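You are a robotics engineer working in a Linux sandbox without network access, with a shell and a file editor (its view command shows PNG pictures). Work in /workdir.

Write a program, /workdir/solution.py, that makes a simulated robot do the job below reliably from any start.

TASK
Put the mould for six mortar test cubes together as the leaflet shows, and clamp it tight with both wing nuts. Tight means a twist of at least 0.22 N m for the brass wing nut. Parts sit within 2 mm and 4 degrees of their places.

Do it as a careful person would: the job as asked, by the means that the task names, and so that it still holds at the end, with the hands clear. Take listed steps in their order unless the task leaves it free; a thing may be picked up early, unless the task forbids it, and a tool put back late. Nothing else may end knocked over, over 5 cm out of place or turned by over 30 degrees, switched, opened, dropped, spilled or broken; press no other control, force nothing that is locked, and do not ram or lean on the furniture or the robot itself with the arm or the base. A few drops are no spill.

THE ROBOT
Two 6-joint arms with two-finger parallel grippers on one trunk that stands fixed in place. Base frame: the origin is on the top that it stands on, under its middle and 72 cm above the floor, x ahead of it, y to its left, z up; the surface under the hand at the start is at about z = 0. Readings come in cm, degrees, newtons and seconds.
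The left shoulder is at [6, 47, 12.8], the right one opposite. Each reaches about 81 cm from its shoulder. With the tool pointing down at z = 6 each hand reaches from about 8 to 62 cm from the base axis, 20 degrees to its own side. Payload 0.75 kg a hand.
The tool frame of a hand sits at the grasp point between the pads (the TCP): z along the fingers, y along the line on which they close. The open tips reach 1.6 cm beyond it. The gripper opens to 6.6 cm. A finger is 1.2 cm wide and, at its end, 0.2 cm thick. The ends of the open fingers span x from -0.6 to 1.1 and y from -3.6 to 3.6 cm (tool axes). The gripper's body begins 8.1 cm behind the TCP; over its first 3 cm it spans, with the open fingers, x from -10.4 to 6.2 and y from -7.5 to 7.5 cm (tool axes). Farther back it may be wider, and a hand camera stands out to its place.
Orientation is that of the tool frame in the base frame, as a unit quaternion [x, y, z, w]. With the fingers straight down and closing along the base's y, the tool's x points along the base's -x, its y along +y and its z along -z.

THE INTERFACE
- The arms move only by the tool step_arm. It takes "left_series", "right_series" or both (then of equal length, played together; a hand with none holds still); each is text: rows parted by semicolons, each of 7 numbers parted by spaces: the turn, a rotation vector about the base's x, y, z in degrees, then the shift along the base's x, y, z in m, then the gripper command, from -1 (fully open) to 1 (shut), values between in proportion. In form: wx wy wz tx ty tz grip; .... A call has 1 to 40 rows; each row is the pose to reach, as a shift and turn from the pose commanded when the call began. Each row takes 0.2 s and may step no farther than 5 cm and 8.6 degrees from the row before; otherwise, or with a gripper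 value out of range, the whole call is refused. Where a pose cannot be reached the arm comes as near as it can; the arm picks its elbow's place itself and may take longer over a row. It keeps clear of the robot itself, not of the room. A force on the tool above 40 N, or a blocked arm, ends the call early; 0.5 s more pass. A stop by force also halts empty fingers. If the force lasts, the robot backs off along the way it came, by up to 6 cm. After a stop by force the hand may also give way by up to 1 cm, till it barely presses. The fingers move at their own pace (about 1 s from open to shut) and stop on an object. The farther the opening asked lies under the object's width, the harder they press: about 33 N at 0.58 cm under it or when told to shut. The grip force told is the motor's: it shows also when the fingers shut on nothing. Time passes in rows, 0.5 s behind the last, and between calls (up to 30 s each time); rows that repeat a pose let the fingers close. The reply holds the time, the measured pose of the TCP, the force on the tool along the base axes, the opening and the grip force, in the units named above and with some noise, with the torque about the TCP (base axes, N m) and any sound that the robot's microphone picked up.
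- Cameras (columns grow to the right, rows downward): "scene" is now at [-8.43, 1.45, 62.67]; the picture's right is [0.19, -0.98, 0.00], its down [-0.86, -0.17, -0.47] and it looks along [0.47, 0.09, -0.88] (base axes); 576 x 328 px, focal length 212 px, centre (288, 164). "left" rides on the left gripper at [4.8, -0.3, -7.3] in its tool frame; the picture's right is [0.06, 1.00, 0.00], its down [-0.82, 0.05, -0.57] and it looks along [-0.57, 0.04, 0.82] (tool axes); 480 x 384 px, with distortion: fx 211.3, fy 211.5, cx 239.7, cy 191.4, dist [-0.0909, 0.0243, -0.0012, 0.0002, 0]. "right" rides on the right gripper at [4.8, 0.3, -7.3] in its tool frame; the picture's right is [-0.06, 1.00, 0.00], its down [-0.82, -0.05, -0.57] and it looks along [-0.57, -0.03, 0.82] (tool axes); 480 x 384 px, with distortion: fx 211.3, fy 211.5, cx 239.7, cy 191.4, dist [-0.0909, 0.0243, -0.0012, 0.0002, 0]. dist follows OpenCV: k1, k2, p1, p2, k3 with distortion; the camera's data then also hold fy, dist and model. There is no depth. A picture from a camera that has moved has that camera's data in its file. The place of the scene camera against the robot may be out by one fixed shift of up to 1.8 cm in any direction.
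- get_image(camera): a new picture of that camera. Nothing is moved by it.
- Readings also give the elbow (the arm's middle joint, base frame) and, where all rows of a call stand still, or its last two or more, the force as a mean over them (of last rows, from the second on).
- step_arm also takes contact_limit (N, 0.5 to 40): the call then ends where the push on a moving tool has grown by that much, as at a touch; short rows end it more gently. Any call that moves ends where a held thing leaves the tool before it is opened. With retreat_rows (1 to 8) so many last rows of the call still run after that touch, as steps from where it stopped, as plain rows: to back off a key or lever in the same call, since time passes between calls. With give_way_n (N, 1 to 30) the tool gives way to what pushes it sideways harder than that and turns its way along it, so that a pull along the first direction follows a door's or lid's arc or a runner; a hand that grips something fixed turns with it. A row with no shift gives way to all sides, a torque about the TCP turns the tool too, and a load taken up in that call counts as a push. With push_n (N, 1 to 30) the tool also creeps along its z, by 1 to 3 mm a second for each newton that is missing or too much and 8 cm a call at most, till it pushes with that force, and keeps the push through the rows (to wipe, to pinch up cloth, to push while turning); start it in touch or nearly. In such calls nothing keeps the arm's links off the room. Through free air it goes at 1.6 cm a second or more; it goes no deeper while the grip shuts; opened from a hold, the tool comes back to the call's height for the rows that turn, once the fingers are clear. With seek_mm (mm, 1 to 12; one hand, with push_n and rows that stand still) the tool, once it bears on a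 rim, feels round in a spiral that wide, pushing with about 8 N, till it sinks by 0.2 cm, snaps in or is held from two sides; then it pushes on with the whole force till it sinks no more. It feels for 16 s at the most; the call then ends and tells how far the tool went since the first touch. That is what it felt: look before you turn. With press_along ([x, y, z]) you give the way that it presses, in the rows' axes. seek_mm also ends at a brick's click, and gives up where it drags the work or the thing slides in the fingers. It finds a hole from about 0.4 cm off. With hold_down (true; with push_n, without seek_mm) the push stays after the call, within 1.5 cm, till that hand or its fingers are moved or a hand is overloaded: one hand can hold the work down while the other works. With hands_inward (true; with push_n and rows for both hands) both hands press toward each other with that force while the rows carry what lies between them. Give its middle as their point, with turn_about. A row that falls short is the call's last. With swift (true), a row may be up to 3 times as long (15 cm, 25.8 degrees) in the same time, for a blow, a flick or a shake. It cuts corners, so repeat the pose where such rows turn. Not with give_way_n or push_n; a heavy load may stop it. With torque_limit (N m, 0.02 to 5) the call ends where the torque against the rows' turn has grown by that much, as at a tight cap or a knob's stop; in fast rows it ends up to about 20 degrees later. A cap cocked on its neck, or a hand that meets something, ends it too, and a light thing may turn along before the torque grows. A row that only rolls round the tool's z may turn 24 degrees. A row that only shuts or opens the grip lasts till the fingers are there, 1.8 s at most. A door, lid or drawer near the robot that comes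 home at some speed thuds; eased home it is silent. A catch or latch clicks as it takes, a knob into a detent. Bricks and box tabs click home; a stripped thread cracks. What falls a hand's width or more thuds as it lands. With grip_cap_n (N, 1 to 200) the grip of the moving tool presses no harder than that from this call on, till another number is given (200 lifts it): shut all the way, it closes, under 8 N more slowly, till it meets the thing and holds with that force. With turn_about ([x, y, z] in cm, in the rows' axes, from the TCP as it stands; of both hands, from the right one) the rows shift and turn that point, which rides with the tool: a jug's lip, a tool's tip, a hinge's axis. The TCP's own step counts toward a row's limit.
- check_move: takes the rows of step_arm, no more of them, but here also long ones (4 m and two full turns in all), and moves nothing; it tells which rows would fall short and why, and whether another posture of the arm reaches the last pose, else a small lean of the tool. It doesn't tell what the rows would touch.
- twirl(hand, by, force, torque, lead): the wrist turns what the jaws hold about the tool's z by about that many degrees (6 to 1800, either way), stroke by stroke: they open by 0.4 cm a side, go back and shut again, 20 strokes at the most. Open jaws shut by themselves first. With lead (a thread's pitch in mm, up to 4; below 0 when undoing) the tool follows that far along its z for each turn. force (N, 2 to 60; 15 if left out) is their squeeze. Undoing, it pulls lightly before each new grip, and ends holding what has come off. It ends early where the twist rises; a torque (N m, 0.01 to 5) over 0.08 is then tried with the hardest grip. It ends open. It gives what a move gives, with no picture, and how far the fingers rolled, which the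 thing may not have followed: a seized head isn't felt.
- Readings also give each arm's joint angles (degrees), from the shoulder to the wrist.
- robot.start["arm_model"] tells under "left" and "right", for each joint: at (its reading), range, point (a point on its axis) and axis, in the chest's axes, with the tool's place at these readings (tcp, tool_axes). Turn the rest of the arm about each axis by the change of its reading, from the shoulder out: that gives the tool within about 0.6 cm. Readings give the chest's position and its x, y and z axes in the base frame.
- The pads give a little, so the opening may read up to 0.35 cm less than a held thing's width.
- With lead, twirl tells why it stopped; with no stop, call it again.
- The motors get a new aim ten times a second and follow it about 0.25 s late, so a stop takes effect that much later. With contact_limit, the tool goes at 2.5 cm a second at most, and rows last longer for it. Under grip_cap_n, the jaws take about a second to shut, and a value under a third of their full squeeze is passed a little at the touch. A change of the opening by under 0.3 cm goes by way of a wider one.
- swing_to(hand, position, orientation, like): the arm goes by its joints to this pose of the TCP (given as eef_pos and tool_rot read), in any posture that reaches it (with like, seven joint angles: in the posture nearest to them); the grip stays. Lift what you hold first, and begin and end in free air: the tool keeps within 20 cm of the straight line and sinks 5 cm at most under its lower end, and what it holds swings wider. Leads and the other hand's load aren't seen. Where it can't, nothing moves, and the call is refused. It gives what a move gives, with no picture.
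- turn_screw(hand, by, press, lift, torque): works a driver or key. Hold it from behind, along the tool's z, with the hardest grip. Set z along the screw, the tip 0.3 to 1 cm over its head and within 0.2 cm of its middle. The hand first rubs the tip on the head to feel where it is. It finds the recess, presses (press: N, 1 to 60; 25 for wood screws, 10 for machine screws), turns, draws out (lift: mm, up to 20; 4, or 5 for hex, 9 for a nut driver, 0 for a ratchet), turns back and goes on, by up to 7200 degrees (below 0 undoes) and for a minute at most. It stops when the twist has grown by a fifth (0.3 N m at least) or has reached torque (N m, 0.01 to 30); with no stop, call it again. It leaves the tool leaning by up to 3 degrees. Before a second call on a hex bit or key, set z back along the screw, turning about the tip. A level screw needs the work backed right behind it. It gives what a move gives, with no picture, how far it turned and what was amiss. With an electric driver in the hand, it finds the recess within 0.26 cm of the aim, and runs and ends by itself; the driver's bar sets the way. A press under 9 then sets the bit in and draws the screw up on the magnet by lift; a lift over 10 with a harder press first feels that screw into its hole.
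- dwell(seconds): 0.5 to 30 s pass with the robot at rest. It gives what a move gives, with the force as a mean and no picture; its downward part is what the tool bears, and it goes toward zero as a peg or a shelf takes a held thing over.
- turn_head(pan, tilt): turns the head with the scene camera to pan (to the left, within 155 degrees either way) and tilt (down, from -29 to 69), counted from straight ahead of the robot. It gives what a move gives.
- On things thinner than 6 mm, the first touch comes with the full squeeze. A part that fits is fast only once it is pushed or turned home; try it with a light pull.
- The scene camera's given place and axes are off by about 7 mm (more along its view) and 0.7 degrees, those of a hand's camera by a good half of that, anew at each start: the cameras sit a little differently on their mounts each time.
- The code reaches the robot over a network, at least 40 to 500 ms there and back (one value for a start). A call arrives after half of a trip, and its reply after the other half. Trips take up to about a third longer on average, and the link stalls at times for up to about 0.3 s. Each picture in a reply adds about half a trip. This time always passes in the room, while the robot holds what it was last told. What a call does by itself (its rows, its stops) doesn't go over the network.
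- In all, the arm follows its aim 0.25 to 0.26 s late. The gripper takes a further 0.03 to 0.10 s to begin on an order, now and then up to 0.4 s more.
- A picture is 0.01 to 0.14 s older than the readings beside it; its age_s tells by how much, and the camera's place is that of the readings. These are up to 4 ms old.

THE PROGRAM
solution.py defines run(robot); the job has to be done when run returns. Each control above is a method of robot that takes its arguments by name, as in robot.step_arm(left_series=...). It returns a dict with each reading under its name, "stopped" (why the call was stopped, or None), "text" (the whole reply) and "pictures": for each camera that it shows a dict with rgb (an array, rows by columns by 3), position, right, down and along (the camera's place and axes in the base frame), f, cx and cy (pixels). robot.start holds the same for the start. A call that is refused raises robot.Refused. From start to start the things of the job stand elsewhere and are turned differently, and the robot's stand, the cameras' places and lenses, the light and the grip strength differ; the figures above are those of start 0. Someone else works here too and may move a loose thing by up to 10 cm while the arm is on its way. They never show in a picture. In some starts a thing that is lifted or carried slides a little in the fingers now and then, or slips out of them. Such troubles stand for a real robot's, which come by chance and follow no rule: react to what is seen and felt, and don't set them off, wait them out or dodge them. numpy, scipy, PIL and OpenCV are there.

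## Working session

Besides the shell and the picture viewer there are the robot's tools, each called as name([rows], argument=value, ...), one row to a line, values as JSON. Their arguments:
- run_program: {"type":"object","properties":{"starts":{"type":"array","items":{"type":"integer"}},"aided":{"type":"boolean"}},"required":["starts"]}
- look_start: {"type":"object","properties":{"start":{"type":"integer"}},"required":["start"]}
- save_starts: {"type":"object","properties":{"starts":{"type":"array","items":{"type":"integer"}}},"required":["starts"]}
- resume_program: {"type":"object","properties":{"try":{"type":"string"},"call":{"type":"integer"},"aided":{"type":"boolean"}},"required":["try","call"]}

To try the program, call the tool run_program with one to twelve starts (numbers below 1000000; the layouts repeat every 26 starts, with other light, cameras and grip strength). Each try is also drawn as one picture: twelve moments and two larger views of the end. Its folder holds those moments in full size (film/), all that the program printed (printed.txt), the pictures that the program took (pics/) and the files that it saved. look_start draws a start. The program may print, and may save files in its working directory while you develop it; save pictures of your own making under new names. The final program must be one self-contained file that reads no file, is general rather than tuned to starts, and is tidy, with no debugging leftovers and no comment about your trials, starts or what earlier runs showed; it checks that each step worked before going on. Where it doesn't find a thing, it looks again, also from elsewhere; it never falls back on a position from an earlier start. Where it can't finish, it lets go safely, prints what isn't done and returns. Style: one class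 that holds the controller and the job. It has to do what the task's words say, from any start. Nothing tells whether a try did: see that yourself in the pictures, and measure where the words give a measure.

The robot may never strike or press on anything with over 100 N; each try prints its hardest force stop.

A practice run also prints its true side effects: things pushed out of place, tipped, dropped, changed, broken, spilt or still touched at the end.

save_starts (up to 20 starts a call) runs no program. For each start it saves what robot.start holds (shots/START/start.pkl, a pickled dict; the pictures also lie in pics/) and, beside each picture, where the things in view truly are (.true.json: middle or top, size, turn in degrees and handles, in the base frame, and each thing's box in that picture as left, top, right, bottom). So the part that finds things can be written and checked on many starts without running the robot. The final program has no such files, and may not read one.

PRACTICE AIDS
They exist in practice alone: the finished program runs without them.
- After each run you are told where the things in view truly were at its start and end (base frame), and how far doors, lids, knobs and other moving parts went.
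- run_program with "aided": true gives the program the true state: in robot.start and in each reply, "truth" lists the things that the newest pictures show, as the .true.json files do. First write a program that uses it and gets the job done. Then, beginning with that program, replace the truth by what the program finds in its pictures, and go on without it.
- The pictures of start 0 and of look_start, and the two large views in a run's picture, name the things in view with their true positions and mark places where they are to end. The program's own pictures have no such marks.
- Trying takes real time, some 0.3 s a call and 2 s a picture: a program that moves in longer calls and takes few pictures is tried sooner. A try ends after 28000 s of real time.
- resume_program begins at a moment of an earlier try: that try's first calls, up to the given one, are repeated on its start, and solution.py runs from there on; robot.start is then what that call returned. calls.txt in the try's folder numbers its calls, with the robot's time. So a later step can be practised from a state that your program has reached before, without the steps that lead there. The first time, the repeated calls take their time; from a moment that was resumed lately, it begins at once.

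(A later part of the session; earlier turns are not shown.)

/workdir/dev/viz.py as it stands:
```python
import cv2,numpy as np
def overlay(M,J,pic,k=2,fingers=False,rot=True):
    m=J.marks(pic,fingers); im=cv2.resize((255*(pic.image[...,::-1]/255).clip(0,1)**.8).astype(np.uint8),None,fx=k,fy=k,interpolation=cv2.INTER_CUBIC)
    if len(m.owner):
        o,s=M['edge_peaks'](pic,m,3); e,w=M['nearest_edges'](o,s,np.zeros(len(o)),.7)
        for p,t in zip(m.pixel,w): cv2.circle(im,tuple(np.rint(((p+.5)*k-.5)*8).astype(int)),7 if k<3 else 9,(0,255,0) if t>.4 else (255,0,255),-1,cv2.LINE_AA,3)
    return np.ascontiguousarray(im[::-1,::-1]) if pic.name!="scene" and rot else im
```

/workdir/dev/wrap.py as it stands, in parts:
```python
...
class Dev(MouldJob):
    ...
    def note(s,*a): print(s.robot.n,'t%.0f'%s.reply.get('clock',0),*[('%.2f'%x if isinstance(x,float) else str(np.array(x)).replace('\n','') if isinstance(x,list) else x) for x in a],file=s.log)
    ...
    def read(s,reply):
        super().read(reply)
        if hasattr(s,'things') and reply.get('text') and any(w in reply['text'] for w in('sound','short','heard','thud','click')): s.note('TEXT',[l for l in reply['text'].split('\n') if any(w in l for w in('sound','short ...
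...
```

```bash
cd /workdir && sed -n 261,700p src/p4_job.py
```

```text
        return None

    def route(self, thing, seats):
        """Two holds: how to take a thing, and how to have it at a seat or else at a better place on the table."""
        how, pose = HANDLING[thing.kind], self.pose(thing)
        goals = [self.pose(self.plate) @ seat for seat in seats]
        seat_holds, every = self.holds(thing, goals, how.usual, 0.2, seating=True), how.usual + how.other
        for grips, margin in ((how.usual, 0.2), (every, 0.2), (every, -0.05)):
            moved = list(self.grips_off_the_ground(thing, pose, grips))
            starts, ends = self.holds(thing, [pose], moved, margin), self.holds(thing, goals, moved, 0.2, seating=True)
            route = self.by_one_hand(starts, ends) or self.by_table(thing, starts, seat_holds)
            if route or grips is every and (route := self.by_two_hands(starts, ends)):
                return route
        return self.aside(thing, starts)

    # ------------------------------------------------------------------------ handling things

    def grasp(self, hold, back):
        """Close in on a thing under the hand camera's eye, last from the offset back, and shut the fingers on it."""
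        arm, thing, grip = hold.arm, hold.thing, hold.grip

        def goal(part):
            return level(*part * back) @ self.pose(thing) @ grip.pose

        self.set_fingers(arm, grip.opening)
        self.move(arm, goal(1), pace=1.5)
        self.look(arm, thing)
        if not self.met(thing):
            return False
        self.settle(arm, goal(1), 0.2, 0.4)
        self.move(arm, goal(0.05), pace=0.8)
        self.look(arm)
        self.settle(arm, goal(0), 0.1, 0.12)
        if max(self.miss(arm, goal(0))) > 0.5:
            return False
        held = inverse(self.pose(arm)) @ self.pose(thing)
        self.set_fingers(arm, 0)
        self.note('grip', thing.kind, arm.opening, gap(held, inverse(grip.pose)) / np.repeat([1, DEG], 3))
        if abs(arm.opening - grip.width + 0.15) > 0.4:
            self.set_fingers(arm, grip.opening)
            return False
        squared = about(grip.pad, np.cross((held @ grip.pose)[:3, 1], Y)) @ held
        self.put(thing, arm, level(y=-(squared @ grip.pose)[1, 3]) @ squared, IN_HAND, pivot=level(*grip.pad))
        arm.load, arm.hold = thing, hold
        self.look(arm)
        return True

    def take(self, hold):
        """Pick a thing up and lift it a little."""
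        arm, thing, tool = hold.arm, hold.thing, hold.pose @ hold.grip.pose
        up = unit(Z - tool[:3, 1] * tool[2, 1])
        tips = cloud_of(hand_bodies(tool, hold.grip.opening)[:2])[:, 2].min()
        clear = apply(hold.pose, thing.shape.corners)[:, 2].max() + 0.8 - tips
        self.travel(arm, self.within_reach(arm, level(*(clear + 3) * up) @ tool))
        self.set_fingers(arm, WIDE_OPEN)
        if thing.parent is None:
            self.doubt(thing.span, np.array([0.3, 0.3, 0, 0, 0, 0.3 / thing.shape.half.max()]), thing.pivot[:3, :3].T)
        picture = self.look(arm, thing)
        if not self.met(thing):
            self.lose(thing)
        if thing.kind == 'outer wall' and self.faces_away(thing, picture):
            raise InterruptedError('the wall faces the other way')
        thing.rested = self.pose(thing)
        if not self.grasp(hold, clear * up):
            self.lose(thing)
        self.move(arm, level(z=2.2) @ self.pose(arm), pace=0.8)
        self.doubt(arm.wobble, WOBBLE)
        self.check_load(arm)

    def check_load(self, arm):
        """Look how the load sits in the fingers now; tells whether it was seen."""
        for spread in (IN_HAND, SLID):
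            self.doubt(arm.load.span, spread)
            self.look(arm, arm.load)
            if self.met(arm.load):
                break
        return self.met(arm.load)

    def check_grip(self, arm):
        """Put the load aside if it does not show in the fingers, or has swung round in them."""
        if not self.check_load(arm) or angle_between(self.as_held(arm).grip.pose, arm.hold.grip.pose) > 15 * DEG:
            self.put_aside(arm)

    def tool_for(self, arm, pose):
        """Where the tool must be for its load to have this pose."""
        return pose @ inverse(self.pose(arm.load)) @ self.pose(arm)

    def let_go(self, arm, parent, pose, spread):
        thing, arm.load = arm.load, None
        self.set_fingers(arm, arm.hold.grip.opening)
        self.put(thing, parent, pose, spread)
        self.doubt(arm.wobble, WOBBLE)
        self.move(arm, self.within_reach(arm, level(z=3.5) @ self.pose(arm)), pace=1.0)

    def set_down(self, hold):
        """Put the load on the table; where it has swung round in the fingers, the table turns it back."""
        arm, planned = hold.arm, hold.pose @ hold.grip.pose

        def goal():
            """The tool's pose at the end, and how far the load would then hang under the table."""
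            tool = self.tool_for(arm, hold.pose)
            if angle_between(tool, planned) > 10 * DEG:
                tool = frame(planned[:3, :3], apply(tool, hold.grip.pad)) @ level(*-hold.grip.pad)
            corners = apply(tool @ inverse(self.pose(arm)) @ self.pose(arm.load), arm.load.shape.corners)
            return tool, max(0, -corners[:, 2].min())

        tool, hanging = goal()
        self.travel(arm, self.within_reach(arm, level(z=3 + hanging) @ tool))
        self.check_load(arm)
        tool, hanging = goal()
        self.settle(arm, level(z=0.8 + hanging) @ tool, 0.3, 0.2)
        self.move(arm, level(z=-0.15) @ tool, pace=0.3, pressing=True)
        self.let_go(arm, None, level(*(self.pose(arm) - tool)[:2, 3]) @ hold.spot, ON_TABLE / 4)
        self.look(arm)

    def as_held(self, arm):
        """The arm's hold on its load as it is now."""
        grip = arm.hold.grip
        grip = new_grip(inverse(self.pose(arm.load)) @ self.pose(arm), grip.width, grip.pad)
        return Record(thing=arm.load, arm=arm, grip=grip, cost=0, free=True)

    def put_aside(self, arm):
        """Set the load down at a free spot, or else where it was taken, and break off the present attempt."""
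        thing, planned = arm.load, Record(arm=arm, grip=arm.hold.grip, cost=100, free=True)
        route = self.aside(thing, [self.as_held(arm), planned])
        self.set_down(route[1] if route else Record(arm=arm, grip=planned.grip, pose=thing.rested, spot=thing.rested))
        raise InterruptedError(f'the {thing.kind} was put down again')

    def hand_over(self, giver, taking):
        """Hold the load up for the other hand, and let that take it."""
        thing, taker = giver.load, taking.arm
        meeting = self.meeting(self.as_held(giver), taking, 0.1)
        if meeting is None:
            self.put_aside(giver)
        self.park(taker)
        self.set_fingers(taker, WIDE_OPEN)
        self.travel(giver, self.tool_for(giver, meeting))
        self.check_load(giver)
        tool = self.pose(thing) @ taking.grip.pose
        self.move(taker, frame(tool[:3, :3], self.pose(taker)[:3, 3] + 12 * Z), tool @ level(z=-16), tool @ level(z=-7))
        self.doubt(taker.wobble, 3 * WOBBLE)
        self.look(taker, thing)
        taken = self.met(thing) and self.grasp(taking, -3.5 * tool[:3, 2])
        leaving = giver if taken else taker
        leaving.load = None
        self.set_fingers(leaving, giver.hold.grip.opening if taken else taking.grip.opening)
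        self.move(leaving, self.pose(leaving) @ level(z=-4), pace=0.8)
        self.move(leaving, self.pose(leaving) @ level(z=-12))
        self.park(leaving)
        if not taken:
            self.put_aside(giver)
        self.check_load(taker)

    def make_room(self, thing):
        """Clear away the part that lies nearest to a thing, and break off the attempt; a like part is used first."""
        cloud = cKDTree(cloud_of([(thing.shape, self.pose(thing))]))
        near = [(cloud.query(cloud_of([(other.shape, self.pose(other))]))[0].min(), other)
                for other in self.things if other.waits and other is not thing]
        distance, other = min(near, key=lambda each: each[0], default=(np.inf, None))
        self.note('make room', distance, other and other.kind)
        if distance < 5 and other.kind == thing.kind:
            other.rank = thing.rank - 1
            raise InterruptedError(f'another {thing.kind} is in the way')
        if distance < 5:
            how, pose = HANDLING[other.kind], self.pose(other)
            grips = self.grips_off_the_ground(other, pose, how.usual + how.other)
            if route := self.aside(other, self.holds(other, [pose], grips, 0.1)):
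                self.take(route[0])
                self.set_down(route[1])
                raise InterruptedError(f'the {other.kind} was in the way')
        raise RuntimeError(f'no hand can bring the {thing.kind} to its place')

    def fetch(self, thing, seats):
        """Get a thing into a hand that can bring it to one of the seats; tells the hold that it will have there."""
        for _ in range(4):
            start, end = self.route(thing, seats) or self.make_room(thing)
            self.note('plan', thing.kind, start.arm.name, tilt_of(start.pose @ start.grip.pose), start.grip.width, start.grip.cost,
                      end.arm.name, tilt_of(end.pose @ end.grip.pose), end.grip.width, end.grip.cost, end.seating, end.pose[:3, 3])
            self.take(start)
            if end.arm is not start.arm:
                self.hand_over(start.arm, end)
            if end.seating:
                return end
            self.set_down(end)
        raise RuntimeError(f'the {thing.kind} cannot be taken so that it reaches its place')

    # ------------------------------------------------------------------------ seating things

    def over(self, arm, seat, height):
        """Where the tool must be for its load to be at a height over a seat on the plate."""
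        return self.tool_for(arm, self.pose(self.plate) @ level(z=height) @ seat)

    def offset(self, thing, seat):
        """Shift and turn of a thing from its seat, in the seat's axes."""
        return gap(inverse(self.pose(self.plate) @ seat) @ self.pose(thing), SAME)

    def height_over(self, thing, seat):
        """How far the highest corner of a thing's foot is above its seat."""
        foot = box(thing.shape.low, thing.shape.high * (1, 1, 0))
        return apply(inverse(self.pose(self.plate) @ seat) @ self.pose(thing), foot)[:, 2].max()

    def watch(self, hold, seat):
        """Post the free arm at its own end of the mould, with its camera on a seat."""
        arm = self.other(hold.arm)
        yaw = -arm.side * 78 * DEG
        place = np.array([seat[0, 3], seat[1, 3] + 6 * arm.side * ('wall' in hold.thing.kind), 13])
        working = [part for rise in (0, 5) for part in hand_bodies(level(z=rise) @ seat @ hold.grip.pose, WIDE_OPEN)]
        for distance in (20, 26, 32):
            pose = hand_at(place - distance * turn(yaw * Z) @ X, yaw, 25 * DEG)
            if room(hand_bodies(pose, WIDE_OPEN), working) > 1.4:
                break
        self.travel(arm, self.pose(self.plate) @ pose)
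        self.set_fingers(arm, WIDE_OPEN)
        self.look(arm)

    def bring(self, hold, seat):
        """Carry the load over its seat and have the other hand's camera look on."""
        arm = hold.arm
        for _ in range(3):
            self.travel(arm, self.within_reach(arm, self.over(arm, seat, HANDLING[arm.load.kind].over)))
            self.check_grip(arm)
            self.watch(hold, seat)
            if self.met(self.plate):
                return
            self.find_plate()
        raise RuntimeError('the base is not where it seems to be')

    def approach(self, arm, seat, height):
        """Bring the load down to a height over its seat in short steps, so that no joint turns round at the end."""
        self.move(arm, self.over(arm, seat, height + 1.3), pace=1.5)
        self.check_grip(arm)
        self.look(self.other(arm))
        for rest in (0.7, 0.35, 0.1, 0, 0):
            self.move(arm, self.over(arm, seat, height + rest), pace=0.3)
            if rest < 0.2 and self.miss(arm, self.over(arm, seat, height))[0] < 0.1:
                break
        self.note('offset', self.offset(arm.load, seat) / np.repeat([1, DEG], 3))

    def lower(self, arm, seat, height):
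        """Press the load down towards a height over its seat, and look where it has got to."""
        self.move(arm, self.over(arm, seat, height), pace=0.25, pressing=True)
        self.doubt(self.plate.span, ON_TABLE / 60)
        self.check_load(arm)
        self.note('lowered', height, self.offset(arm.load, seat) / np.repeat([1, DEG], 3))

    def trial_seats(self, arm, seat):
        """The seat, then places round it; a blocked hand slides away from its shoulder, so all lie a little short."""
        inward = unit((apply(inverse(self.pose(self.plate)), arm.shoulder) - seat[:3, 3]) * (1, 1, 0))
        for along, across in ((6, 0), (6, 0), (16, 0), (6, 10), (6, -10), (-5, 0), (18, 10), (18, -10), (0, 0), (25, 0)):
            yield level(*(along * inward + across * np.cross(Z, inward)) / 100) @ seat

    def enter(self, arm, seat):
        """Get the load started in its seat."""
        thing, how = arm.load, HANDLING[arm.load.kind]
        for trial in 2 * list(self.trial_seats(arm, seat)):
            self.approach(arm, trial, how.enter + 0.3)
            self.lower(arm, trial, how.enter - 0.9)
            if self.height_over(thing, seat) < how.enter - 0.3:
                return
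            self.note('BLOCKED')
        self.put_aside(arm)

    def push_home(self, arm, seat):
        """Take the load as deep into its seat as the fingers may go, and let go of it."""
        how, others = HANDLING[arm.load.kind], self.standing()
        free = (height for height in np.arange(how.release, how.enter - 1.0, 0.1)
                if room(hand_bodies(self.over(arm, seat, height), arm.hold.grip.opening), others) > 0.2)
        self.lower(arm, seat, next(free, how.enter - 1.0))
        self.let_go(arm, self.plate, seat, SEATED)

    def see_home(self, hold, seat):
        """Look whether a thing is down in its seat; where it sticks, push it on with the fingertips."""
        arm, thing, how = hold.arm, hold.thing, HANDLING[hold.thing.kind]
        for _ in range(4):
            self.expect([self.snap(self.other(arm)), self.snap(arm)], thing,
                        [level(z=height) @ seat for height in np.arange(0, how.enter, 0.35)], SEATED * (1, 1, 5, 1, 1, 1))
            self.note('seated?', thing.kind, self.offset(thing, seat) / np.repeat([1, DEG], 3))
            if self.offset(thing, seat)[2] < 0.1 + how.enter / 30:
                return
            down = self.pose(self.plate) @ level(z=thing.shape.high[2] - how.height + 0.5) @ seat @ hold.grip.pose
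            self.settle(arm, level(z=how.enter) @ down, 0.2, 0.5)
            self.set_fingers(arm, how.tamp)
            self.move(arm, level(z=-0.5) @ down, pace=0.4, pressing=True)
            self.move(arm, level(z=3) @ down, pace=1.0)
            self.set_fingers(arm, hold.grip.opening)
        raise RuntimeError(f'the {thing.kind} does not go down into its seat')

    # ------------------------------------------------------------------------ the wing nuts

    def unhand_nut(self, hold, seat, held):
        """Open the fingers round a nut that is on its stud, and look how it stands."""
        arm = hold.arm
        local = inverse(self.pose(self.plate)) @ self.pose(arm) @ held
        arm.load = None
        self.set_fingers(arm, HANDLING['nut'].usual[0].opening)
        self.expect([self.snap(arm)], hold.thing, [level(*seat[:2, 3], local[2, 3], heading(local) + slip * DEG)
                                                   for slip in (0, 20, 40, 65, 90, -20, -40, -65)], ON_STUD)
        self.note('nut', self.offset(hold.thing, seat) / np.repeat([1, DEG], 3))

    def grip_nut(self, arm, nut, grip):
        """Turn the open hand back to the start of a stroke and shut it on the nut; tells the nut's pose in it."""
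        start = self.rolled(arm) + heading(self.pose(arm) @ DOWN) - heading(self.pose(nut) @ grip @ DOWN)
        self.roll(arm, STROKE_END - np.pi + wrap(2 * (start - STROKE_END)) / 2 - self.rolled(arm), 20 * DEG)
        self.look(arm)
        goals = [self.pose(nut) @ half @ grip for half in both_ways(0, 0, 0)]
        self.settle(arm, max(goals, key=lambda goal: goal[:3, 0] @ self.pose(arm)[:3, 0]), 0.15, 0.3)
        held = inverse(self.pose(arm)) @ self.pose(nut)
        self.set_fingers(arm, 0)
        return held

    def tighten(self, hold, seat):
        """Hold the hub, so that the fingers' edges bear on the wings, and turn till the twist is enough."""
        arm, twists = hold.arm, [0.0, 0.0]
        held = self.grip_nut(arm, hold.thing, level(yaw=np.pi / 2) @ HANDLING['nut'].usual[0].pose @ level(x=-PAD[0]))
        while len(twists) < 28 and min(twists[-2:]) < TIGHT_NM:
            if self.roll(arm, (4 if twists[-1] < TIGHT_NM else 0.5) * DEG, 4 * DEG):
                break
            twists.append(-np.dot(self.reply[arm.name + '_wrist_torque'], self.pose(arm)[:3, 2]))
        self.note('twists', twists, arm.opening)
        self.take_aim(arm)
        self.unhand_nut(hold, seat, level(yaw=-38 * DEG) @ held)
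        return min(twists[-2:]) >= TIGHT_NM

    def screw_down(self, hold, seat):
        """Run a nut down its stud by the tips of its wings, half a turn at a time, and tighten it."""
        arm, nut = hold.arm, hold.thing
        self.unhand_nut(hold, seat, inverse(self.pose(arm)) @ self.pose(nut))
        for _ in range(24):
            held = self.grip_nut(arm, nut, HANDLING['nut'].usual[0].pose)
            stopped = self.roll(arm, STROKE_END - self.rolled(arm), 8 * DEG, torque_limit=0.15)
            self.unhand_nut(hold, seat, held)
            if stopped and self.offset(nut, seat)[2] < 0.17 and self.tighten(hold, seat):
                self.move(arm, self.within_reach(arm, level(z=4) @ self.pose(arm)), pace=1.0)
                return
        raise RuntimeError('the wing nut does not get tight')

    # ------------------------------------------------------------------------ the steps

    def return_to(self, thing, seats):
        """If a thing is already started in one of the seats, put an open hand over it and tell its hold there."""
        how = HANDLING[thing.kind]
        for seat in seats:
            offset = self.offset(thing, seat)
            turned = np.linalg.norm(offset[3:5] if thing.kind == 'nut' else offset[3:])
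            if np.hypot(*offset[:2]) < 0.4 and offset[2] < how.enter and turned < 6 * DEG:
                holds = self.holds(thing, [self.pose(self.plate) @ seat], how.usual, -0.05, seating=True)
                for hold, in self.free_routes([hold] for hold in holds):
                    self.travel(hold.arm, level(z=how.enter + 1.5) @ hold.pose @ hold.grip.pose)
                    self.set_fingers(hold.arm, hold.grip.opening)
                    self.watch(hold, seat)
                    return hold
        return None

    def mount(self, thing, seats):
        """Put a thing into one of the seats, and tell which."""
        hold = self.return_to(thing, seats) or self.fetch(thing, seats)
        seat = min(seats, key=lambda each: np.abs(self.pose(self.plate) @ each - hold.pose).sum())
        if hold.arm.load:
            self.bring(hold, seat)
            self.enter(hold.arm, seat)
        if thing.kind == 'nut':
            self.screw_down(hold, seat)
        else:
            if hold.arm.load:
                self.push_home(hold.arm, seat)
            self.see_home(hold, seat)
        thing.waits = False
        return seat

    def fill(self, kind, seats):
        """Put a part of a kind into each seat; an attempt begins anew where a part goes astray."""
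        for _ in range(len(seats) + 10):
            with suppress(InterruptedError):
                self.find_lost(seats)
                thing = min((thing for thing in self.all_of(kind) if thing.waits), key=lambda thing: thing.rank)
                used = self.mount(thing, seats)
                seats = [seat for seat in seats if np.abs(seat - used)[:3, 3].max() > 1]
            if not seats:
                return
        raise RuntimeError(f'the {kind} goes astray again and again')

    def prepare(self):
        for arm in self.arms.values():
            self.take_aim(arm)
        self.survey()
        self.calibrate(self.right)
        self.park(self.right)
        self.calibrate(self.left)
        self.checkpoint('ready')

    def fit_walls(self):
        self.fill('middle wall', both_ways(0, 0, PLATE_TOP))
        self.fill('outer wall', [level(-WALL_X, 0, PLATE_TOP), level(WALL_X, 0, PLATE_TOP, np.pi)])
        self.checkpoint('walls')

    def fit_partitions(self):
        """The rack's near row fills the mould's far row, and the other way round, so that each is within reach."""
        for thing in self.all_of('partition'):
            thing.rank = self.pose(thing)[:2, 3] @ (4, 1)
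        for x in (WALL_X / 2, -WALL_X / 2):
            self.fill('partition', [seat for y in GROOVES for seat in both_ways(x, y, PLATE_TOP)])
        self.checkpoint('partitions')

    def fit_yokes(self):
        self.fill('yoke', both_ways(0, -STUD_Y, YOKE_FOOT) + both_ways(0, STUD_Y, YOKE_FOOT))
        self.checkpoint('yokes')

    def fit_nuts(self):
        self.fill('nut', both_ways(0, -STUD_Y, NUT_FOOT) + both_ways(0, STUD_Y, NUT_FOOT))

    def withdraw(self):
        """Put down whatever is still held, open the hands and take them clear of the mould."""
        troubles = InterruptedError, RuntimeError, self.robot.Refused
        for arm in self.arms.values():
            with suppress(*troubles):
                if arm.load:
                    self.put_aside(arm)
            with suppress(*troubles):
                if not arm.load:
                    self.set_fingers(arm, WIDE_OPEN)
                    self.park(arm)

    def run(self):
        steps = [('finding the parts', self.prepare), ('the walls', self.fit_walls),
                 ('the partitions', self.fit_partitions), ('the yokes', self.fit_yokes), ('the wing nuts', self.fit_nuts)]
        try:
            while steps:
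                steps[0][1]()
                steps.pop(0)
            print('The mould is put together and both wing nuts are tight.')
        except (RuntimeError, self.robot.Refused) as trouble:
            print(f'Stopped, as {trouble}. Not done: {", ".join(name for name, _ in steps)}.')
        self.withdraw()


def run(robot):
    MouldJob(robot).run()
```

```bash
cd /workdir && cat dev/wrap.py; cat dev/lg.sh; cat dev/show.py; cat dev/ed.py; cat solution.py; ls dev
```

```text
"""dev-only: builds the program from src/, adds logging, overlays, checkpoints"""
import os
os.environ['OMP_NUM_THREADS']=os.environ['OPENBLAS_NUM_THREADS']='1'
import sys,pickle,time,glob,traceback,copy
sys.path.insert(0,'/workdir/dev')
SRC=''.join(open(f).read() for f in sorted(glob.glob('/workdir/src/p*.py')))
exec(compile(SRC,'built.py','exec'))
from viz import overlay
cv2.setNumThreads(1)
np.set_printoptions(precision=2,suppress=True,linewidth=250,floatmode='fixed')
D6=np.repeat([1,DEG],3)
ALL={**SHAPES,'f1':FINGERS[1],'f-1':FINGERS[-1],'gripper':GRIPPER,'trunk':TRUNK}; IDS={id(v):k for k,v in ALL.items()}
class P(pickle.Pickler):
    def persistent_id(s,o):
        if id(o) in IDS: return IDS[id(o)]
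        if isinstance(o,np.ndarray) and o.dtype==np.float32 and o.ndim==3: return 'image'
class U(pickle.Unpickler):
    def persistent_load(s,k): return ALL.get(k)
def save(o,f): P(open(f,'wb')).dump(o)
def unsave(f): return U(open(f,'rb')).load()
class Proxy:
    def __init__(s,r): s.r=r; s.n=0; s.start=r.start; s.Refused=r.Refused; s.last=None; s.truth=r.start.get('truth')
    def __getattr__(s,k):
        def f(**kw):
            s.n+=1; o=getattr(s.r,k)(**kw); s.last=o
            if k=='check_move': print(s.n,'CHECK',o['text'][:200].replace('\n',' '),file=open('checks.txt','a'))
            pass; s.truth=o.get('truth') or s.truth; return o
        return f
def upgrade(s):
    for t in s.things:
        t.shape=SHAPES[t.kind]; t.__dict__.setdefault('rested',None); t.__dict__.setdefault('rank',0); t.__dict__.setdefault('waits',t.kind in HANDLING and getattr(t.parent,'kind','')!='plate')
    for a in s.arms.values(): a.__dict__.setdefault('hold',None)
class Dev(MouldJob):
    SKIP=('robot','log','reply','drops')
    drops=()
    def __init__(s,robot,resume=None):
        open('built.py','w').write(SRC); os.makedirs('ov',exist_ok=True); s.log=open('log.txt','w',buffering=1); p=Proxy(robot)
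        if resume:
            d=unsave(resume); d=d[0] if isinstance(d,tuple) else d; p.n=d.pop('calls'); s.__dict__.update(d); s.robot=p; s.reply=robot.start; upgrade(s)
            p.start=dict(p.start); p.start['head pan, tilt']=getattr(s,'head',None) or p.start['head pan, tilt']
        else: super().__init__(p); s.head=robot.start['head pan, tilt']
    def note(s,*a): print(s.robot.n,'t%.0f'%s.reply.get('clock',0),*[('%.2f'%x if isinstance(x,float) else str(np.array(x)).replace('\n','') if isinstance(x,list) else x) for x in a],file=s.log)
    def dump(s): return dict({k:v for k,v in s.__dict__.items() if k not in s.SKIP and not callable(v)},calls=s.robot.n)
    def checkpoint(s,label):
        s.send(s.left,[s.left.aim]*2)
        save(s.dump(),f'{label}.pkl'); s.note('CHECKPOINT',label)
    def play(s,arm,path,**k):
        if arm.load and path and s.drops and s.drops[0][0]==arm.load.kind and not k.get('pressing') and len(s.drops[0])>2:
            # dev only: open the fingers after some cm of path, as a stand-in for a slip
            pts=np.array([forward(arm,q)[0][:3,3] for q in [arm.joints]+path]); d=np.cumsum(np.linalg.norm(np.diff(pts,axis=0),axis=1))
            if d[-1]>=s.drops[0][1]:
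                n=int(np.searchsorted(d,s.drops[0][1]))+1; how=s.drops.pop(0); super().play(arm,path[:n]); s.note('INDUCED DROP',str(how),s.pose(arm)[:3,3])
                t=arm.load; arm.load=None
                if len(how)>2: s.move(arm,level(*how[2][:3])@about(s.pose(t)[:3,3],s.pose(t)[:3,:3]@np.radians(how[2][3:]))@s.pose(arm))
                s.set_fingers(arm,min(6.6,arm.hold.grip.width+.8)); s.send(arm,[arm.aim]*3); s.set_fingers(arm,0); s.lose(t)
            s.drops[0][1]-=d[-1]
        o=super().play(arm,path,**k)
        if path:
            r=s.reply; s.note(' mv',arm.name[0],len(path),'P' if k.get('pressing') else '','at',s.pose(arm)[:3,3],'err',gap(forward(arm,arm.joints)[0],forward(arm,path[-1])[0])/D6,'dq',(arm.joints-path[-1])/DEG,'F',r[arm.name+'_contact_force'],o or '')
        return o
    def send(s,arm,aims,**k):
        # dev only: (kind, cm) or (kind, cm, ) opens the fingers on the move, as a stand-in for a slip
        if arm.load and s.drops and len(s.drops[0])==2 and s.drops[0][0] in (arm.load.kind,arm.load.number):
            pts=np.array([forward(arm,q)[0][:3,3] for q in [arm.aim]+list(aims)]); d=np.cumsum(np.linalg.norm(np.diff(pts,axis=0),axis=1))
            if d[-1]>=s.drops[0][1] and len(aims)>8:
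                n=min(int(np.searchsorted(d,s.drops[0][1])),len(aims)-3); how=s.drops.pop(0); aims=aims[:n+3]; key=arm.name+'_series'
                a=s.series(arm,aims,1.0)[key].split(';'); b=s.series(arm,aims,grip_command(arm.hold.grip.width+.7))[key].split(';')
                s.read(s.robot.step_arm(**{key:';'.join(a[:n]+b[n:]+b[-1:]*2)})); arm.aim=aims[-1]; s.note('INDUCED DROP',str(how),s.pose(arm)[:3,3]); print('induced',how[0])
                return super().send(arm,[arm.aim]*6)
            s.drops[0][1]-=d[-1]
        return super().send(arm,aims,**k)
    def read(s,reply):
        super().read(reply)
        if hasattr(s,'things') and reply.get('text') and any(w in reply['text'] for w in('sound','short','heard','thud','click')): s.note('TEXT',[l for l in reply['text'].split('\n') if any(w in l for w in('sound','short','heard','thud','click'))].__repr__()[:400])
    def lose(s,t):
        s.note('LOST',t.kind,t.number,s.pose(t)[:3,3],[f.name for f in traceback.extract_stack()[-6:-1]],s.reply.get('stopped')); print(s.robot.n,'lost',t.kind,traceback.extract_stack()[-2].name); super().lose(t)
    def snap(s,arm=None):
        p=super().snap(arm); p.name=arm.name if arm else 'scene'; p.n=s.robot.n; p.rgb=cv2.imencode('.png',s.robot.last['pictures'][p.name]['rgb'])[1]; return p
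    def sup(s): return ' '.join('%s%d:%.0f/%d'%(t.kind[:2],t.number,100*s.seen.support[t.number],s.seen.shown[t.number]) for t in s.things if s.seen.shown[t.number]>=12)
    def fit(s,pic,thing=None,with_fingers=False):
        if getattr(s,'choosing',0): return super().fit(pic,thing,with_fingers)
        t0=time.process_time(); T0=s.locate_camera(pic)[0]
        save((s.dump(),pic,thing,with_fingers,s.robot.truth),f'ov/{pic.n:04d}.pkl')
        super().fit(pic,thing,with_fingers)
        held=[f'{a.name[0]}-held {s.state[a.load.span]/D6}' for a in s.arms.values() if a.load]
        s.note(' see',pic.name[0],'%.1fs'%(time.process_time()-t0),'jump',gap(s.locate_camera(pic)[0],T0)/D6,s.sup(),*held,'NOTMET' if thing and not s.met(thing) else '')
        cv2.imwrite(f'ov/{pic.n:04d}.jpg',overlay(globals(),s,pic,2,with_fingers),[1,88])
    def choose(s,pics,thing,parent,poses,spread):
        save((s.dump(),pics,thing,(parent,poses,spread),s.robot.truth),f'ov/{pics[-1].n:04d}c.pkl'); t0=time.process_time()
        s.choosing=1; super().choose(pics,thing,parent,poses,spread); s.choosing=0
        s.note(' chose','%.1fs'%(time.process_time()-t0),s.sup())
        for pic in pics: cv2.imwrite(f'ov/{pic.n:04d}.jpg',overlay(globals(),s,pic,2),[1,88])
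def go(robot,fn,resume=None,drops=()):
    J=Dev(robot,resume); J.drops=[list(d) for d in drops]
    try: fn(J)
    except Exception: print(" < ".join(f.name for f in traceback.extract_tb(sys.exc_info()[2])[::-1]),repr(sys.exc_info()[1])); J.note('EXC',traceback.format_exc())
    print('end call',J.robot.n,'t%.0f'%J.reply['clock'],'cpu%.0f'%time.process_time())
def load(path):
    """offline: the job as it was just before a picture was fitted (or pictures chosen from)"""
    o=unsave(path); J=MouldJob.__new__(MouldJob); J.__dict__.update(o[0]); J.note=print; J.truth=o[-1]; upgrade(J); pic=o[1]
    if isinstance(pic,dict):
        pic=Record(**pic); pic.arm=J.arms.get(pic.arm); pic.error=J.scene_error; pic.subject=None; pic.name=pic.arm.name if pic.arm else 'scene'
        pic.hands=[part for each in J.arms.values() if each is not pic.arm for part in J.hand(each)]
    for p in pic if isinstance(pic,list) else [pic]: p.image=cv2.GaussianBlur(cv2.imdecode(p.rgb,1).astype(np.float32),(0,0),0.6)
    return (J,pic)+tuple(o[2:-1])
def which_start(): return int(os.getcwd().split('start')[-1]) if 'start' in os.getcwd() else os.getcwd()
def which(robot):
    for n in range(40):
        s=pickle.load(open(f'/workdir/shots/{n}/start.pkl','rb'))
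        if np.abs(np.array(s['pictures']['scene']['position'])-robot.start['pictures']['scene']['position']).max()<.02: return n
#!/bin/bash
# lg.sh RUN FROM TO : compact log
awk -v a=$2 -v b=$3 '$1+0>=a && $1+0<=b' /workdir/runs/$1/log.txt | sed -E 's/ dq \[[^]]*\]//; s/ [0-9.]+s jump \[[^]]*\]//; s/ +/ /g; s/\[ /[/g; s/([ [-])0\./\1./g' | cut -c1-${4:-210}
"""show.py RUN 'n1,n2' cols scale [crop x0,y0,x1,y1 in the upright 2x overlay]"""
import sys,cv2,numpy as np; sys.path.insert(0,'/workdir/dev')
from mont import mont
r=sys.argv[1]; ns=[int(x) for x in sys.argv[2].split(',')]
ims=[cv2.imread(f'/workdir/runs/{r}/ov/{n:04d}.jpg') for n in ns]
ims=[np.pad(i,((0,max(0,768-i.shape[0])),(0,0),(0,0)))[:,(i.shape[1]-960)//2:][:,:960] for i in ims]
if len(sys.argv)>5: x0,y0,x1,y1=eval(sys.argv[5]); ims=[i[y0:y1,x0:x1] for i in ims]
mont(ims,int(sys.argv[3]),float(sys.argv[4]),labels=ns)
def sub(f,*pairs):
    p='/workdir/src/'+f; import glob; p=glob.glob(p+'*')[0]; s=open(p).read()
    for a,b in zip(pairs[::2],pairs[1::2]):
        assert s.count(a)==1,(s.count(a),a); s=s.replace(a,b)
    open(p,'w').write(s)
def method(f,name,new):
    """replace a whole method or function (up to the next def / section) by new text"""
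    import glob,re; p=glob.glob('/workdir/src/'+f+'*')[0]; s=open(p).read()
    m=re.search(r'^( *)(@staticmethod\n *)?def '+name+r'\(',s,re.M); ind=m.group(1)
    n=re.compile(r'^ {0,%d}(@|def |# ---|class |[A-Z_]+.* = )'%len(ind),re.M).search(s,m.end())
    open(p,'w').write(s[:m.start()]+(new.strip('\n')+('\n\n' if ind else '\n\n\n') if new else '')+(s[n.start():] if n else ''))
import sys; sys.path.insert(0,'/workdir/dev')
from wrap import *
S={27:[('middle wall',12),('nut',12)],29:[('outer wall',9),('yoke',25)],30:[('partition',14),('nut',20)],31:[('outer wall',20),('partition',9)],
   34:[('middle wall',22),('yoke',35)],37:[('partition',22),('nut',9)],38:[('middle wall',9),('partition',28)],15:[('nut',8,(4,-3,-3,50,0,0))]}
def run(robot):
    n=which(robot); print(n,which_start()); go(robot,lambda J:J.run(),drops=S[n])
__pycache__
cams21.pkl
cams5.pkl
cams8.pkl
ed.py
finger.pkl
geo.py
kin.py
lg.sh
lib0.py
mock.py
mont.py
show.py
slides.py
src_v2
src_v3
src_v3pre
src_v4
t1.py
t10.py
t11.py
t12.py
t13.py
t14.py
t2.py
t3.py
t4.py
t5.py
t6.py
t7.py
t8.py
t9.py
viz.py
wrap.py
zoom.py
```

```bash
cd /workdir && cat > dev/build.py <<'E'
"""dev-only: src/p*.py -> final single file without the logging lines"""
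import glob,ast,sys,re
src=''.join(open(f).read() for f in sorted(glob.glob('/workdir/src/p*.py')))
lines=src.split('\n'); drop=set()
for n in ast.walk(ast.parse(src)):
    if isinstance(n,ast.Expr) and isinstance(n.value,ast.Call) and isinstance(n.value.func,ast.Attribute) and n.value.func.attr in('note','checkpoint'):
        drop|=set(range(n.lineno-1,n.end_lineno))
out='\n'.join(l for i,l in enumerate(lines) if i not in drop)
ast.parse(out)
assert 'note(' not in out and 'checkpoint' not in out
dest=sys.argv[1] if len(sys.argv)>1 else '/workdir/solution.py'
open(dest,'w').write(out)
t=ast.parse(out)
names=[n.name for n in ast.walk(t) if isinstance(n,ast.FunctionDef)]+[x.id for n in t.body if isinstance(n,ast.Assign) for tg in n.targets for x in ast.walk(tg) if isinstance(x,ast.Name)]
print('unused:',[n for n in names if len(re.findall(r'\b'+n+r'\b',out))<2 and n!='__init__'])
print(len(out.split('\n')),'lines; over 120:',[(i+1,len(l)) for i,l in enumerate(out.split('\n')) if len(l)>120])
E
python3 dev/build.py /tmp/final.py; grep -n "nut\|twists\|LOST" runs/027_start15/log.txt | grep -v " see\| mv" | cut -c1-260 | tail -50; tail -30 runs/027_start15/printed.txt; ls runs/027_start15
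```

```text
unused: []
1824 lines; over 120: [(182, 121), (230, 121), (847, 123), (1357, 121), (1376, 121), (1643, 121), (1669, 122), (1811, 122)]
701:718 t1416 choose nut [34]
703:718 t1416 nut [  0.06  -0.00   0.35  -0.11  -0.09 109.83]
705:724 t1430 choose nut [35]
707:724 t1430 nut [  0.06  -0.00   0.29   0.08  -0.16 -69.94]
709:730 t1444 choose nut [36]
711:730 t1444 nut [  0.06   0.00   0.24  -0.15  -0.12 110.20]
713:736 t1458 choose nut [38]
715:736 t1458 nut [  0.06   0.00   0.18   0.09  -0.13 -69.84]
718:743 t1476 choose nut [35]
720:743 t1476 nut [  0.06  -0.00   0.11  -0.13  -0.17 109.66]
722:750 t1494 choose nut [36]
724:750 t1494 nut [  0.05  -0.00   0.08   0.19   0.05 -30.36]
727:775 t1529 twists [0.00 0.00 0.14 0.18 0.12 0.04 0.06 0.14 0.16 0.21 0.21 0.29 0.23 0.28 0.33 0.35 0.37 0.46 0.55 0.59 0.58 0.67 0.63] 1.52
728:778 t1532 choose nut [34]
730:778 t1532 nut [  0.04  -0.01   0.05   0.10  -0.16 -71.89]
732:779 t1535 plan nut left 0.06 4.00 0.00 left 0.09 4.00 0.00 True [26.64 24.40  7.01]
740:789 t1551 grip nut 3.89 [ 0.02  0.08 -0.08 -0.11  0.10 -0.10]
760:809 t1586 choose nut [38]
762:809 t1586 nut [0.02 0.04 0.74 0.21 0.02 0.03]
765:816 t1602 choose nut [35]
767:816 t1602 nut [  0.01   0.04   0.80  -0.12  -0.22 127.95]
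770:823 t1616 choose nut [37]
772:823 t1616 nut [  0.00   0.04   0.71   0.19  -0.14 -50.79]
775:830 t1634 choose nut [36]
777:830 t1634 nut [  0.01   0.04   0.67  -0.06  -0.20 129.28]
780:837 t1650 choose nut [36]
782:837 t1650 nut [ -0.00   0.03   0.58   0.19  -0.16 -50.88]
784:843 t1666 choose nut [37]
786:843 t1666 nut [  0.00   0.03   0.51  -0.13  -0.25 128.58]
788:849 t1683 choose nut [37]
790:849 t1683 nut [ -0.00   0.04   0.48   0.18  -0.11 -51.06]
793:856 t1701 choose nut [35]
795:856 t1701 nut [ -0.00   0.03   0.41  -0.11  -0.22 128.62]
797:862 t1718 choose nut [35]
799:862 t1718 nut [ -0.00   0.04   0.36   0.17  -0.09 -50.58]
802:869 t1737 choose nut [37]
804:869 t1737 nut [  0.00   0.03   0.27  -0.13  -0.22 127.92]
806:875 t1754 choose nut [38]
808:875 t1754 nut [ -0.01   0.03   0.22   0.20  -0.13 -50.94]
810:881 t1770 choose nut [37]
812:881 t1770 nut [ -0.01   0.03   0.15  -0.13  -0.23 129.19]
814:887 t1784 choose nut [37]
816:887 t1784 nut [ -0.01   0.03   0.09   0.18  -0.08 -51.25]
818:893 t1803 choose nut [37]
820:893 t1803 nut [ -0.00   0.03   0.04  -0.10  -0.25 129.64]
822:900 t1812 choose nut [34]
824:900 t1812 nut [ -0.02  -0.02   0.07   0.14   0.19 123.12]
827:924 t1847 twists [ 0.00  0.00  0.07  0.01  0.09 -0.03  0.01  0.08  0.25  0.23  0.34  0.33  0.44  0.42  0.43  0.47  0.59  0.55  0.62  0.59  0.71  0.67] 1.54
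828:927 t1849 choose nut [34]
830:927 t1849 nut [-0.01 -0.01  0.03  0.11  0.08 91.14]
15 15
270 lost partition send
536 lost nut play
654 lost nut expect
The mould is put together and both wing nuts are tight.
end call 933 t1868 cpu381
built.py
calls.txt
checks.txt
film
film.png
log.txt
ov
partitions.pkl
pics
printed.txt
ready.pkl
solution.py
walls.pkl
yokes.pkl
```

```bash
cd /workdir && grep -v " see\| mv" runs/027_start15/log.txt | awk '$1+0>=455 && $1+0<=700' | cut -c1-260 | sed -E 's/ +/ /g'
```

```text
458 t830 grip yoke 2.38 [ 0.00 0.05 0.06 0.13 -0.01 0.36]
470 t856 plan yoke left 20.00 2.40 0.00 left 19.97 2.40 0.00 True [26.64 24.27 5.21]
479 t875 grip yoke 2.35 [-0.03 -0.08 0.00 0.09 -0.30 0.27]
496 t907 offset [-0.06 -0.04 2.61 0.41 0.18 0.12]
498 t910 lowered 1.20 [ 0.03 0.07 1.15 -0.44 -2.19 0.33]
500 t913 lowered 0.80 [-0.03 0.03 1.06 -0.27 0.17 0.64]
504 t917 choose yoke [65]
504 t917 chose 1.4s pl0:77/110 pa2:78/33 pa3:87/45 pa4:90/40 pa5:84/42 pa6:76/68 pa7:78/50 pa8:89/70 pa9:88/63 mi10:83/294 ou11:87/78 ou12:81/241 yo13:81/242 yo14:80/186
504 t917 seated? yoke [-0.02 0.04 0.01 -0.02 -0.06 0.30]
505 t920 CHECKPOINT yokes
513 t920 plan nut left 25.00 4.00 0.00 left 0.00 4.00 0.00 False [12.00 4.00 0.32]
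527 t947 grip nut 3.88 [-0.08 0.14 0.13 -0.39 -0.45 -0.13]
532 t956 INDUCED DROP ['nut', np.float64(5.842318791814142), (4, -3, -3, 50, 0, 0)] [ 3.30 30.11 11.41]
536 t963 LOST nut 15 [ 7.22 26.94 6.05] ['fetch' 'set_down' 'travel' 'move' 'play'] None
541 t977 leads [[ 0.82 5.46 26.38 0.76] [ 0.55 6.44 26.57 2.00] [ 0.58 5.53 24.55 2.00] [ 0.39 3.64 26.55 2.00] [ 0.23 4.43 28.80 0.76] [ 0.19 7.59 27.04 0.76] [ 0.19 7.40 24.66 0.76]]
548 t992 found [[ 0.92 5.36 26.42 1.01] [ 0.92 5.54 26.50 1.70] [ 0.92 5.25 26.86 1.43] [ 0.91 5.53 26.52 1.21]]
548 t992 choose nut [ 39 43 38 1 -2 -1 -4 3 9 7 33 39 42 42 15 5 -25 -10 -17 -4 2 7 9 34 38 42 43 -3 -4 -23 -7 -2 8 -1 13 27 44 24 33 -14 -16 -4 -15 3 -13 0 37 44 -68 -8 -9 -9 -9]
548 t992 chose 21.8s nu15:85/110
548 t992 chosen True 0.85 [-0.30 0.08 -0.95 6.71 0.91 -0.26 -0.31 26.79 -0.27 -0.96 0.00 0.73]
554 t1029 leads [[ 0.76 13.15 24.25 1.14] [ 0.55 13.11 24.23 2.00] [ 0.28 13.13 26.46 1.14] [ 0.27 13.80 22.15 1.14] [ 0.19 15.27 23.75 0.76] [ 0.18 11.58 22.69 1.14] [ 0.00 9.07 32.86 1.14]]
560 t1042 found [[ 0.89 13.02 24.60 1.34] [ 0.87 12.95 24.51 1.78] [ 0.87 13.18 23.71 1.22] [ 0.86 13.16 24.54 1.54]]
560 t1042 choose nut [ 51 46 13 -3 6 10 21 -2 -11 -1 10 55 58 58 19 -7 3 21 27 17 4 -15 -5 39 53 53 2 -6 0 -1 21 3 -2 -5 25 49 29 12 0 15 24 26 4 4 -5 57 58 57 55]
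560 t1042 chose 22.0s nu16:88/133
560 t1042 chosen True 0.88 [ 0.37 0.93 -0.00 13.07 -0.93 0.37 0.00 24.22 0.00 0.00 1.00 -0.02]
565 t1042 plan nut left 31.34 4.00 10 left 36.35 4.00 10 False [12.00 10.00 0.32]
578 t1097 grip nut 3.82 [-0.11 -0.07 0.05 0.19 -0.31 -0.34]
590 t1125 plan nut left 0.00 4.00 0.00 left 0.06 4.00 0.00 True [25.22 2.76 7.03]
600 t1144 grip nut 3.80 [-0.05 -0.07 -0.03 0.38 0.01 -0.04]
614 t1174 offset [-0.07 0.04 1.83 0.12 0.20 -0.14]
616 t1177 lowered 0.40 [-0.02 -0.01 0.79 -0.93 0.00 0.13]
618 t1179 choose nut [37]
618 t1179 chose 0.6s pa2:78/99 pa6:70/100 mi10:83/66 ou11:83/68 ou12:87/90 yo13:82/178 nu15:87/86
618 t1179 nut [ 0.01 -0.01 0.76 -0.16 -0.01 0.37]
636 t1204 choose nut [-17]
636 t1204 chose 0.7s pa2:87/27 pa4:83/12 pa6:66/117 pa7:73/102 pa8:20/23 mi10:79/147 ou11:9/32 ou12:86/28 yo13:28/110 nu15:25/83
636 t1204 choose nut [-17 -16 -10 30 -9 -20 -18 -14]
636 t1204 chose 6.0s pa2:88/33 pa4:85/12 pa6:66/117 pa7:73/102 pa8:18/23 mi10:80/145 ou11:8/32 ou12:80/38 yo13:29/116 nu15:85/74
636 t1204 nut [-0.01 -0.01 0.79 -0.09 -0.06 0.49]
654 t1234 choose nut [-17]
654 t1234 chose 0.6s pa2:77/23 pa4:77/20 pa6:74/105 pa7:81/100 pa8:51/22 mi10:77/138 ou11:49/49 ou12:75/25 yo13:25/115 nu15:25/83
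654 t1234 choose nut [-17 -16 -8 11 0 -20 -17 -12]
654 t1234 chose 4.9s pa2:78/31 pa4:77/20 pa6:74/105 pa7:81/100 pa8:50/22 mi10:77/138 ou11:49/49 ou12:75/33 yo13:23/122 nu15:63/62
654 t1234 LOST nut 15 [25.20 2.80 7.81] ['fill' 'mount' 'screw_down' 'unhand_nut' 'expect'] None
658 t1249 leads [[ 0.82 29.62 2.36 2.00] [ 0.55 25.20 2.81 2.00] [ 0.57 31.33 2.98 0.76] [ 0.20 27.86 2.87 0.76] [ 0.17 29.55 4.36 0.76] [ 0.17 29.57 0.53 0.76] [ 0.23 33.07 1.57 0.76]]
665 t1263 found [[ 0.89 25.72 2.54 9.07] [ 0.89 25.74 2.57 8.84] [ 0.89 25.70 2.94 9.20] [ 0.88 25.39 2.92 8.93]]
665 t1263 choose nut [ 54 24 -15 -14 0 10 2 5 -7 -12 34 67 0 13 -4 0 -16 -4 13 12 -1 -2 -5 -6 35 42 32 -11 -35 -12 -4 5 8 10 -14 4 12 -9 -6 -2 17 -1 -17 -24 -21 13 14 21 -30 68 67 0 0]
665 t1263 chose 24.9s nu15:87/161
665 t1263 chosen True 0.87 [ 1.00 0.06 0.00 25.27 -0.06 1.00 -0.01 2.77 -0.00 0.01 1.00 7.75]
671 t1300 choose nut [33]
671 t1300 chose 0.5s pa2:87/47 pa6:80/40 mi10:84/63 ou11:57/70 ou12:85/87 yo13:18/161 nu15:88/76
671 t1300 nut [0.04 0.01 0.92 0.14 0.03 1.10]
679 t1320 choose nut [35]
679 t1320 chose 0.8s pa2:80/47 pa3:79/69 pa6:64/18 pa7:83/52 mi10:81/181 ou11:59/59 ou12:70/24 yo13:25/115 nu15:88/83
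679 t1320 nut [ 0.07 -0.00 0.75 -0.12 -0.10 109.01]
685 t1334 choose nut [34]
685 t1334 chose 0.8s pa2:78/43 pa3:80/67 pa6:73/20 pa7:83/53 pa8:78/17 mi10:81/182 ou11:60/63 ou12:74/24 yo13:25/114 nu15:87/81
685 t1334 nut [ 0.06 -0.00 0.66 0.06 -0.08 -69.75]
692 t1351 choose nut [37]
692 t1351 chose 0.8s pa2:77/67 pa3:78/65 pa7:85/55 mi10:82/176 ou11:58/53 ou12:69/19 yo13:29/107 nu15:88/85
692 t1351 nut [ 0.06 0.01 0.60 -0.14 -0.08 109.64]
699 t1369 choose nut [35]
699 t1369 chose 0.7s pa2:85/55 pa3:79/65 pa6:60/14 pa7:83/56 mi10:81/177 ou11:60/59 ou12:72/19 yo13:19/108 nu15:88/82
699 t1369 nut [ 0.06 -0.01 0.55 0.10 -0.11 -70.14]
```

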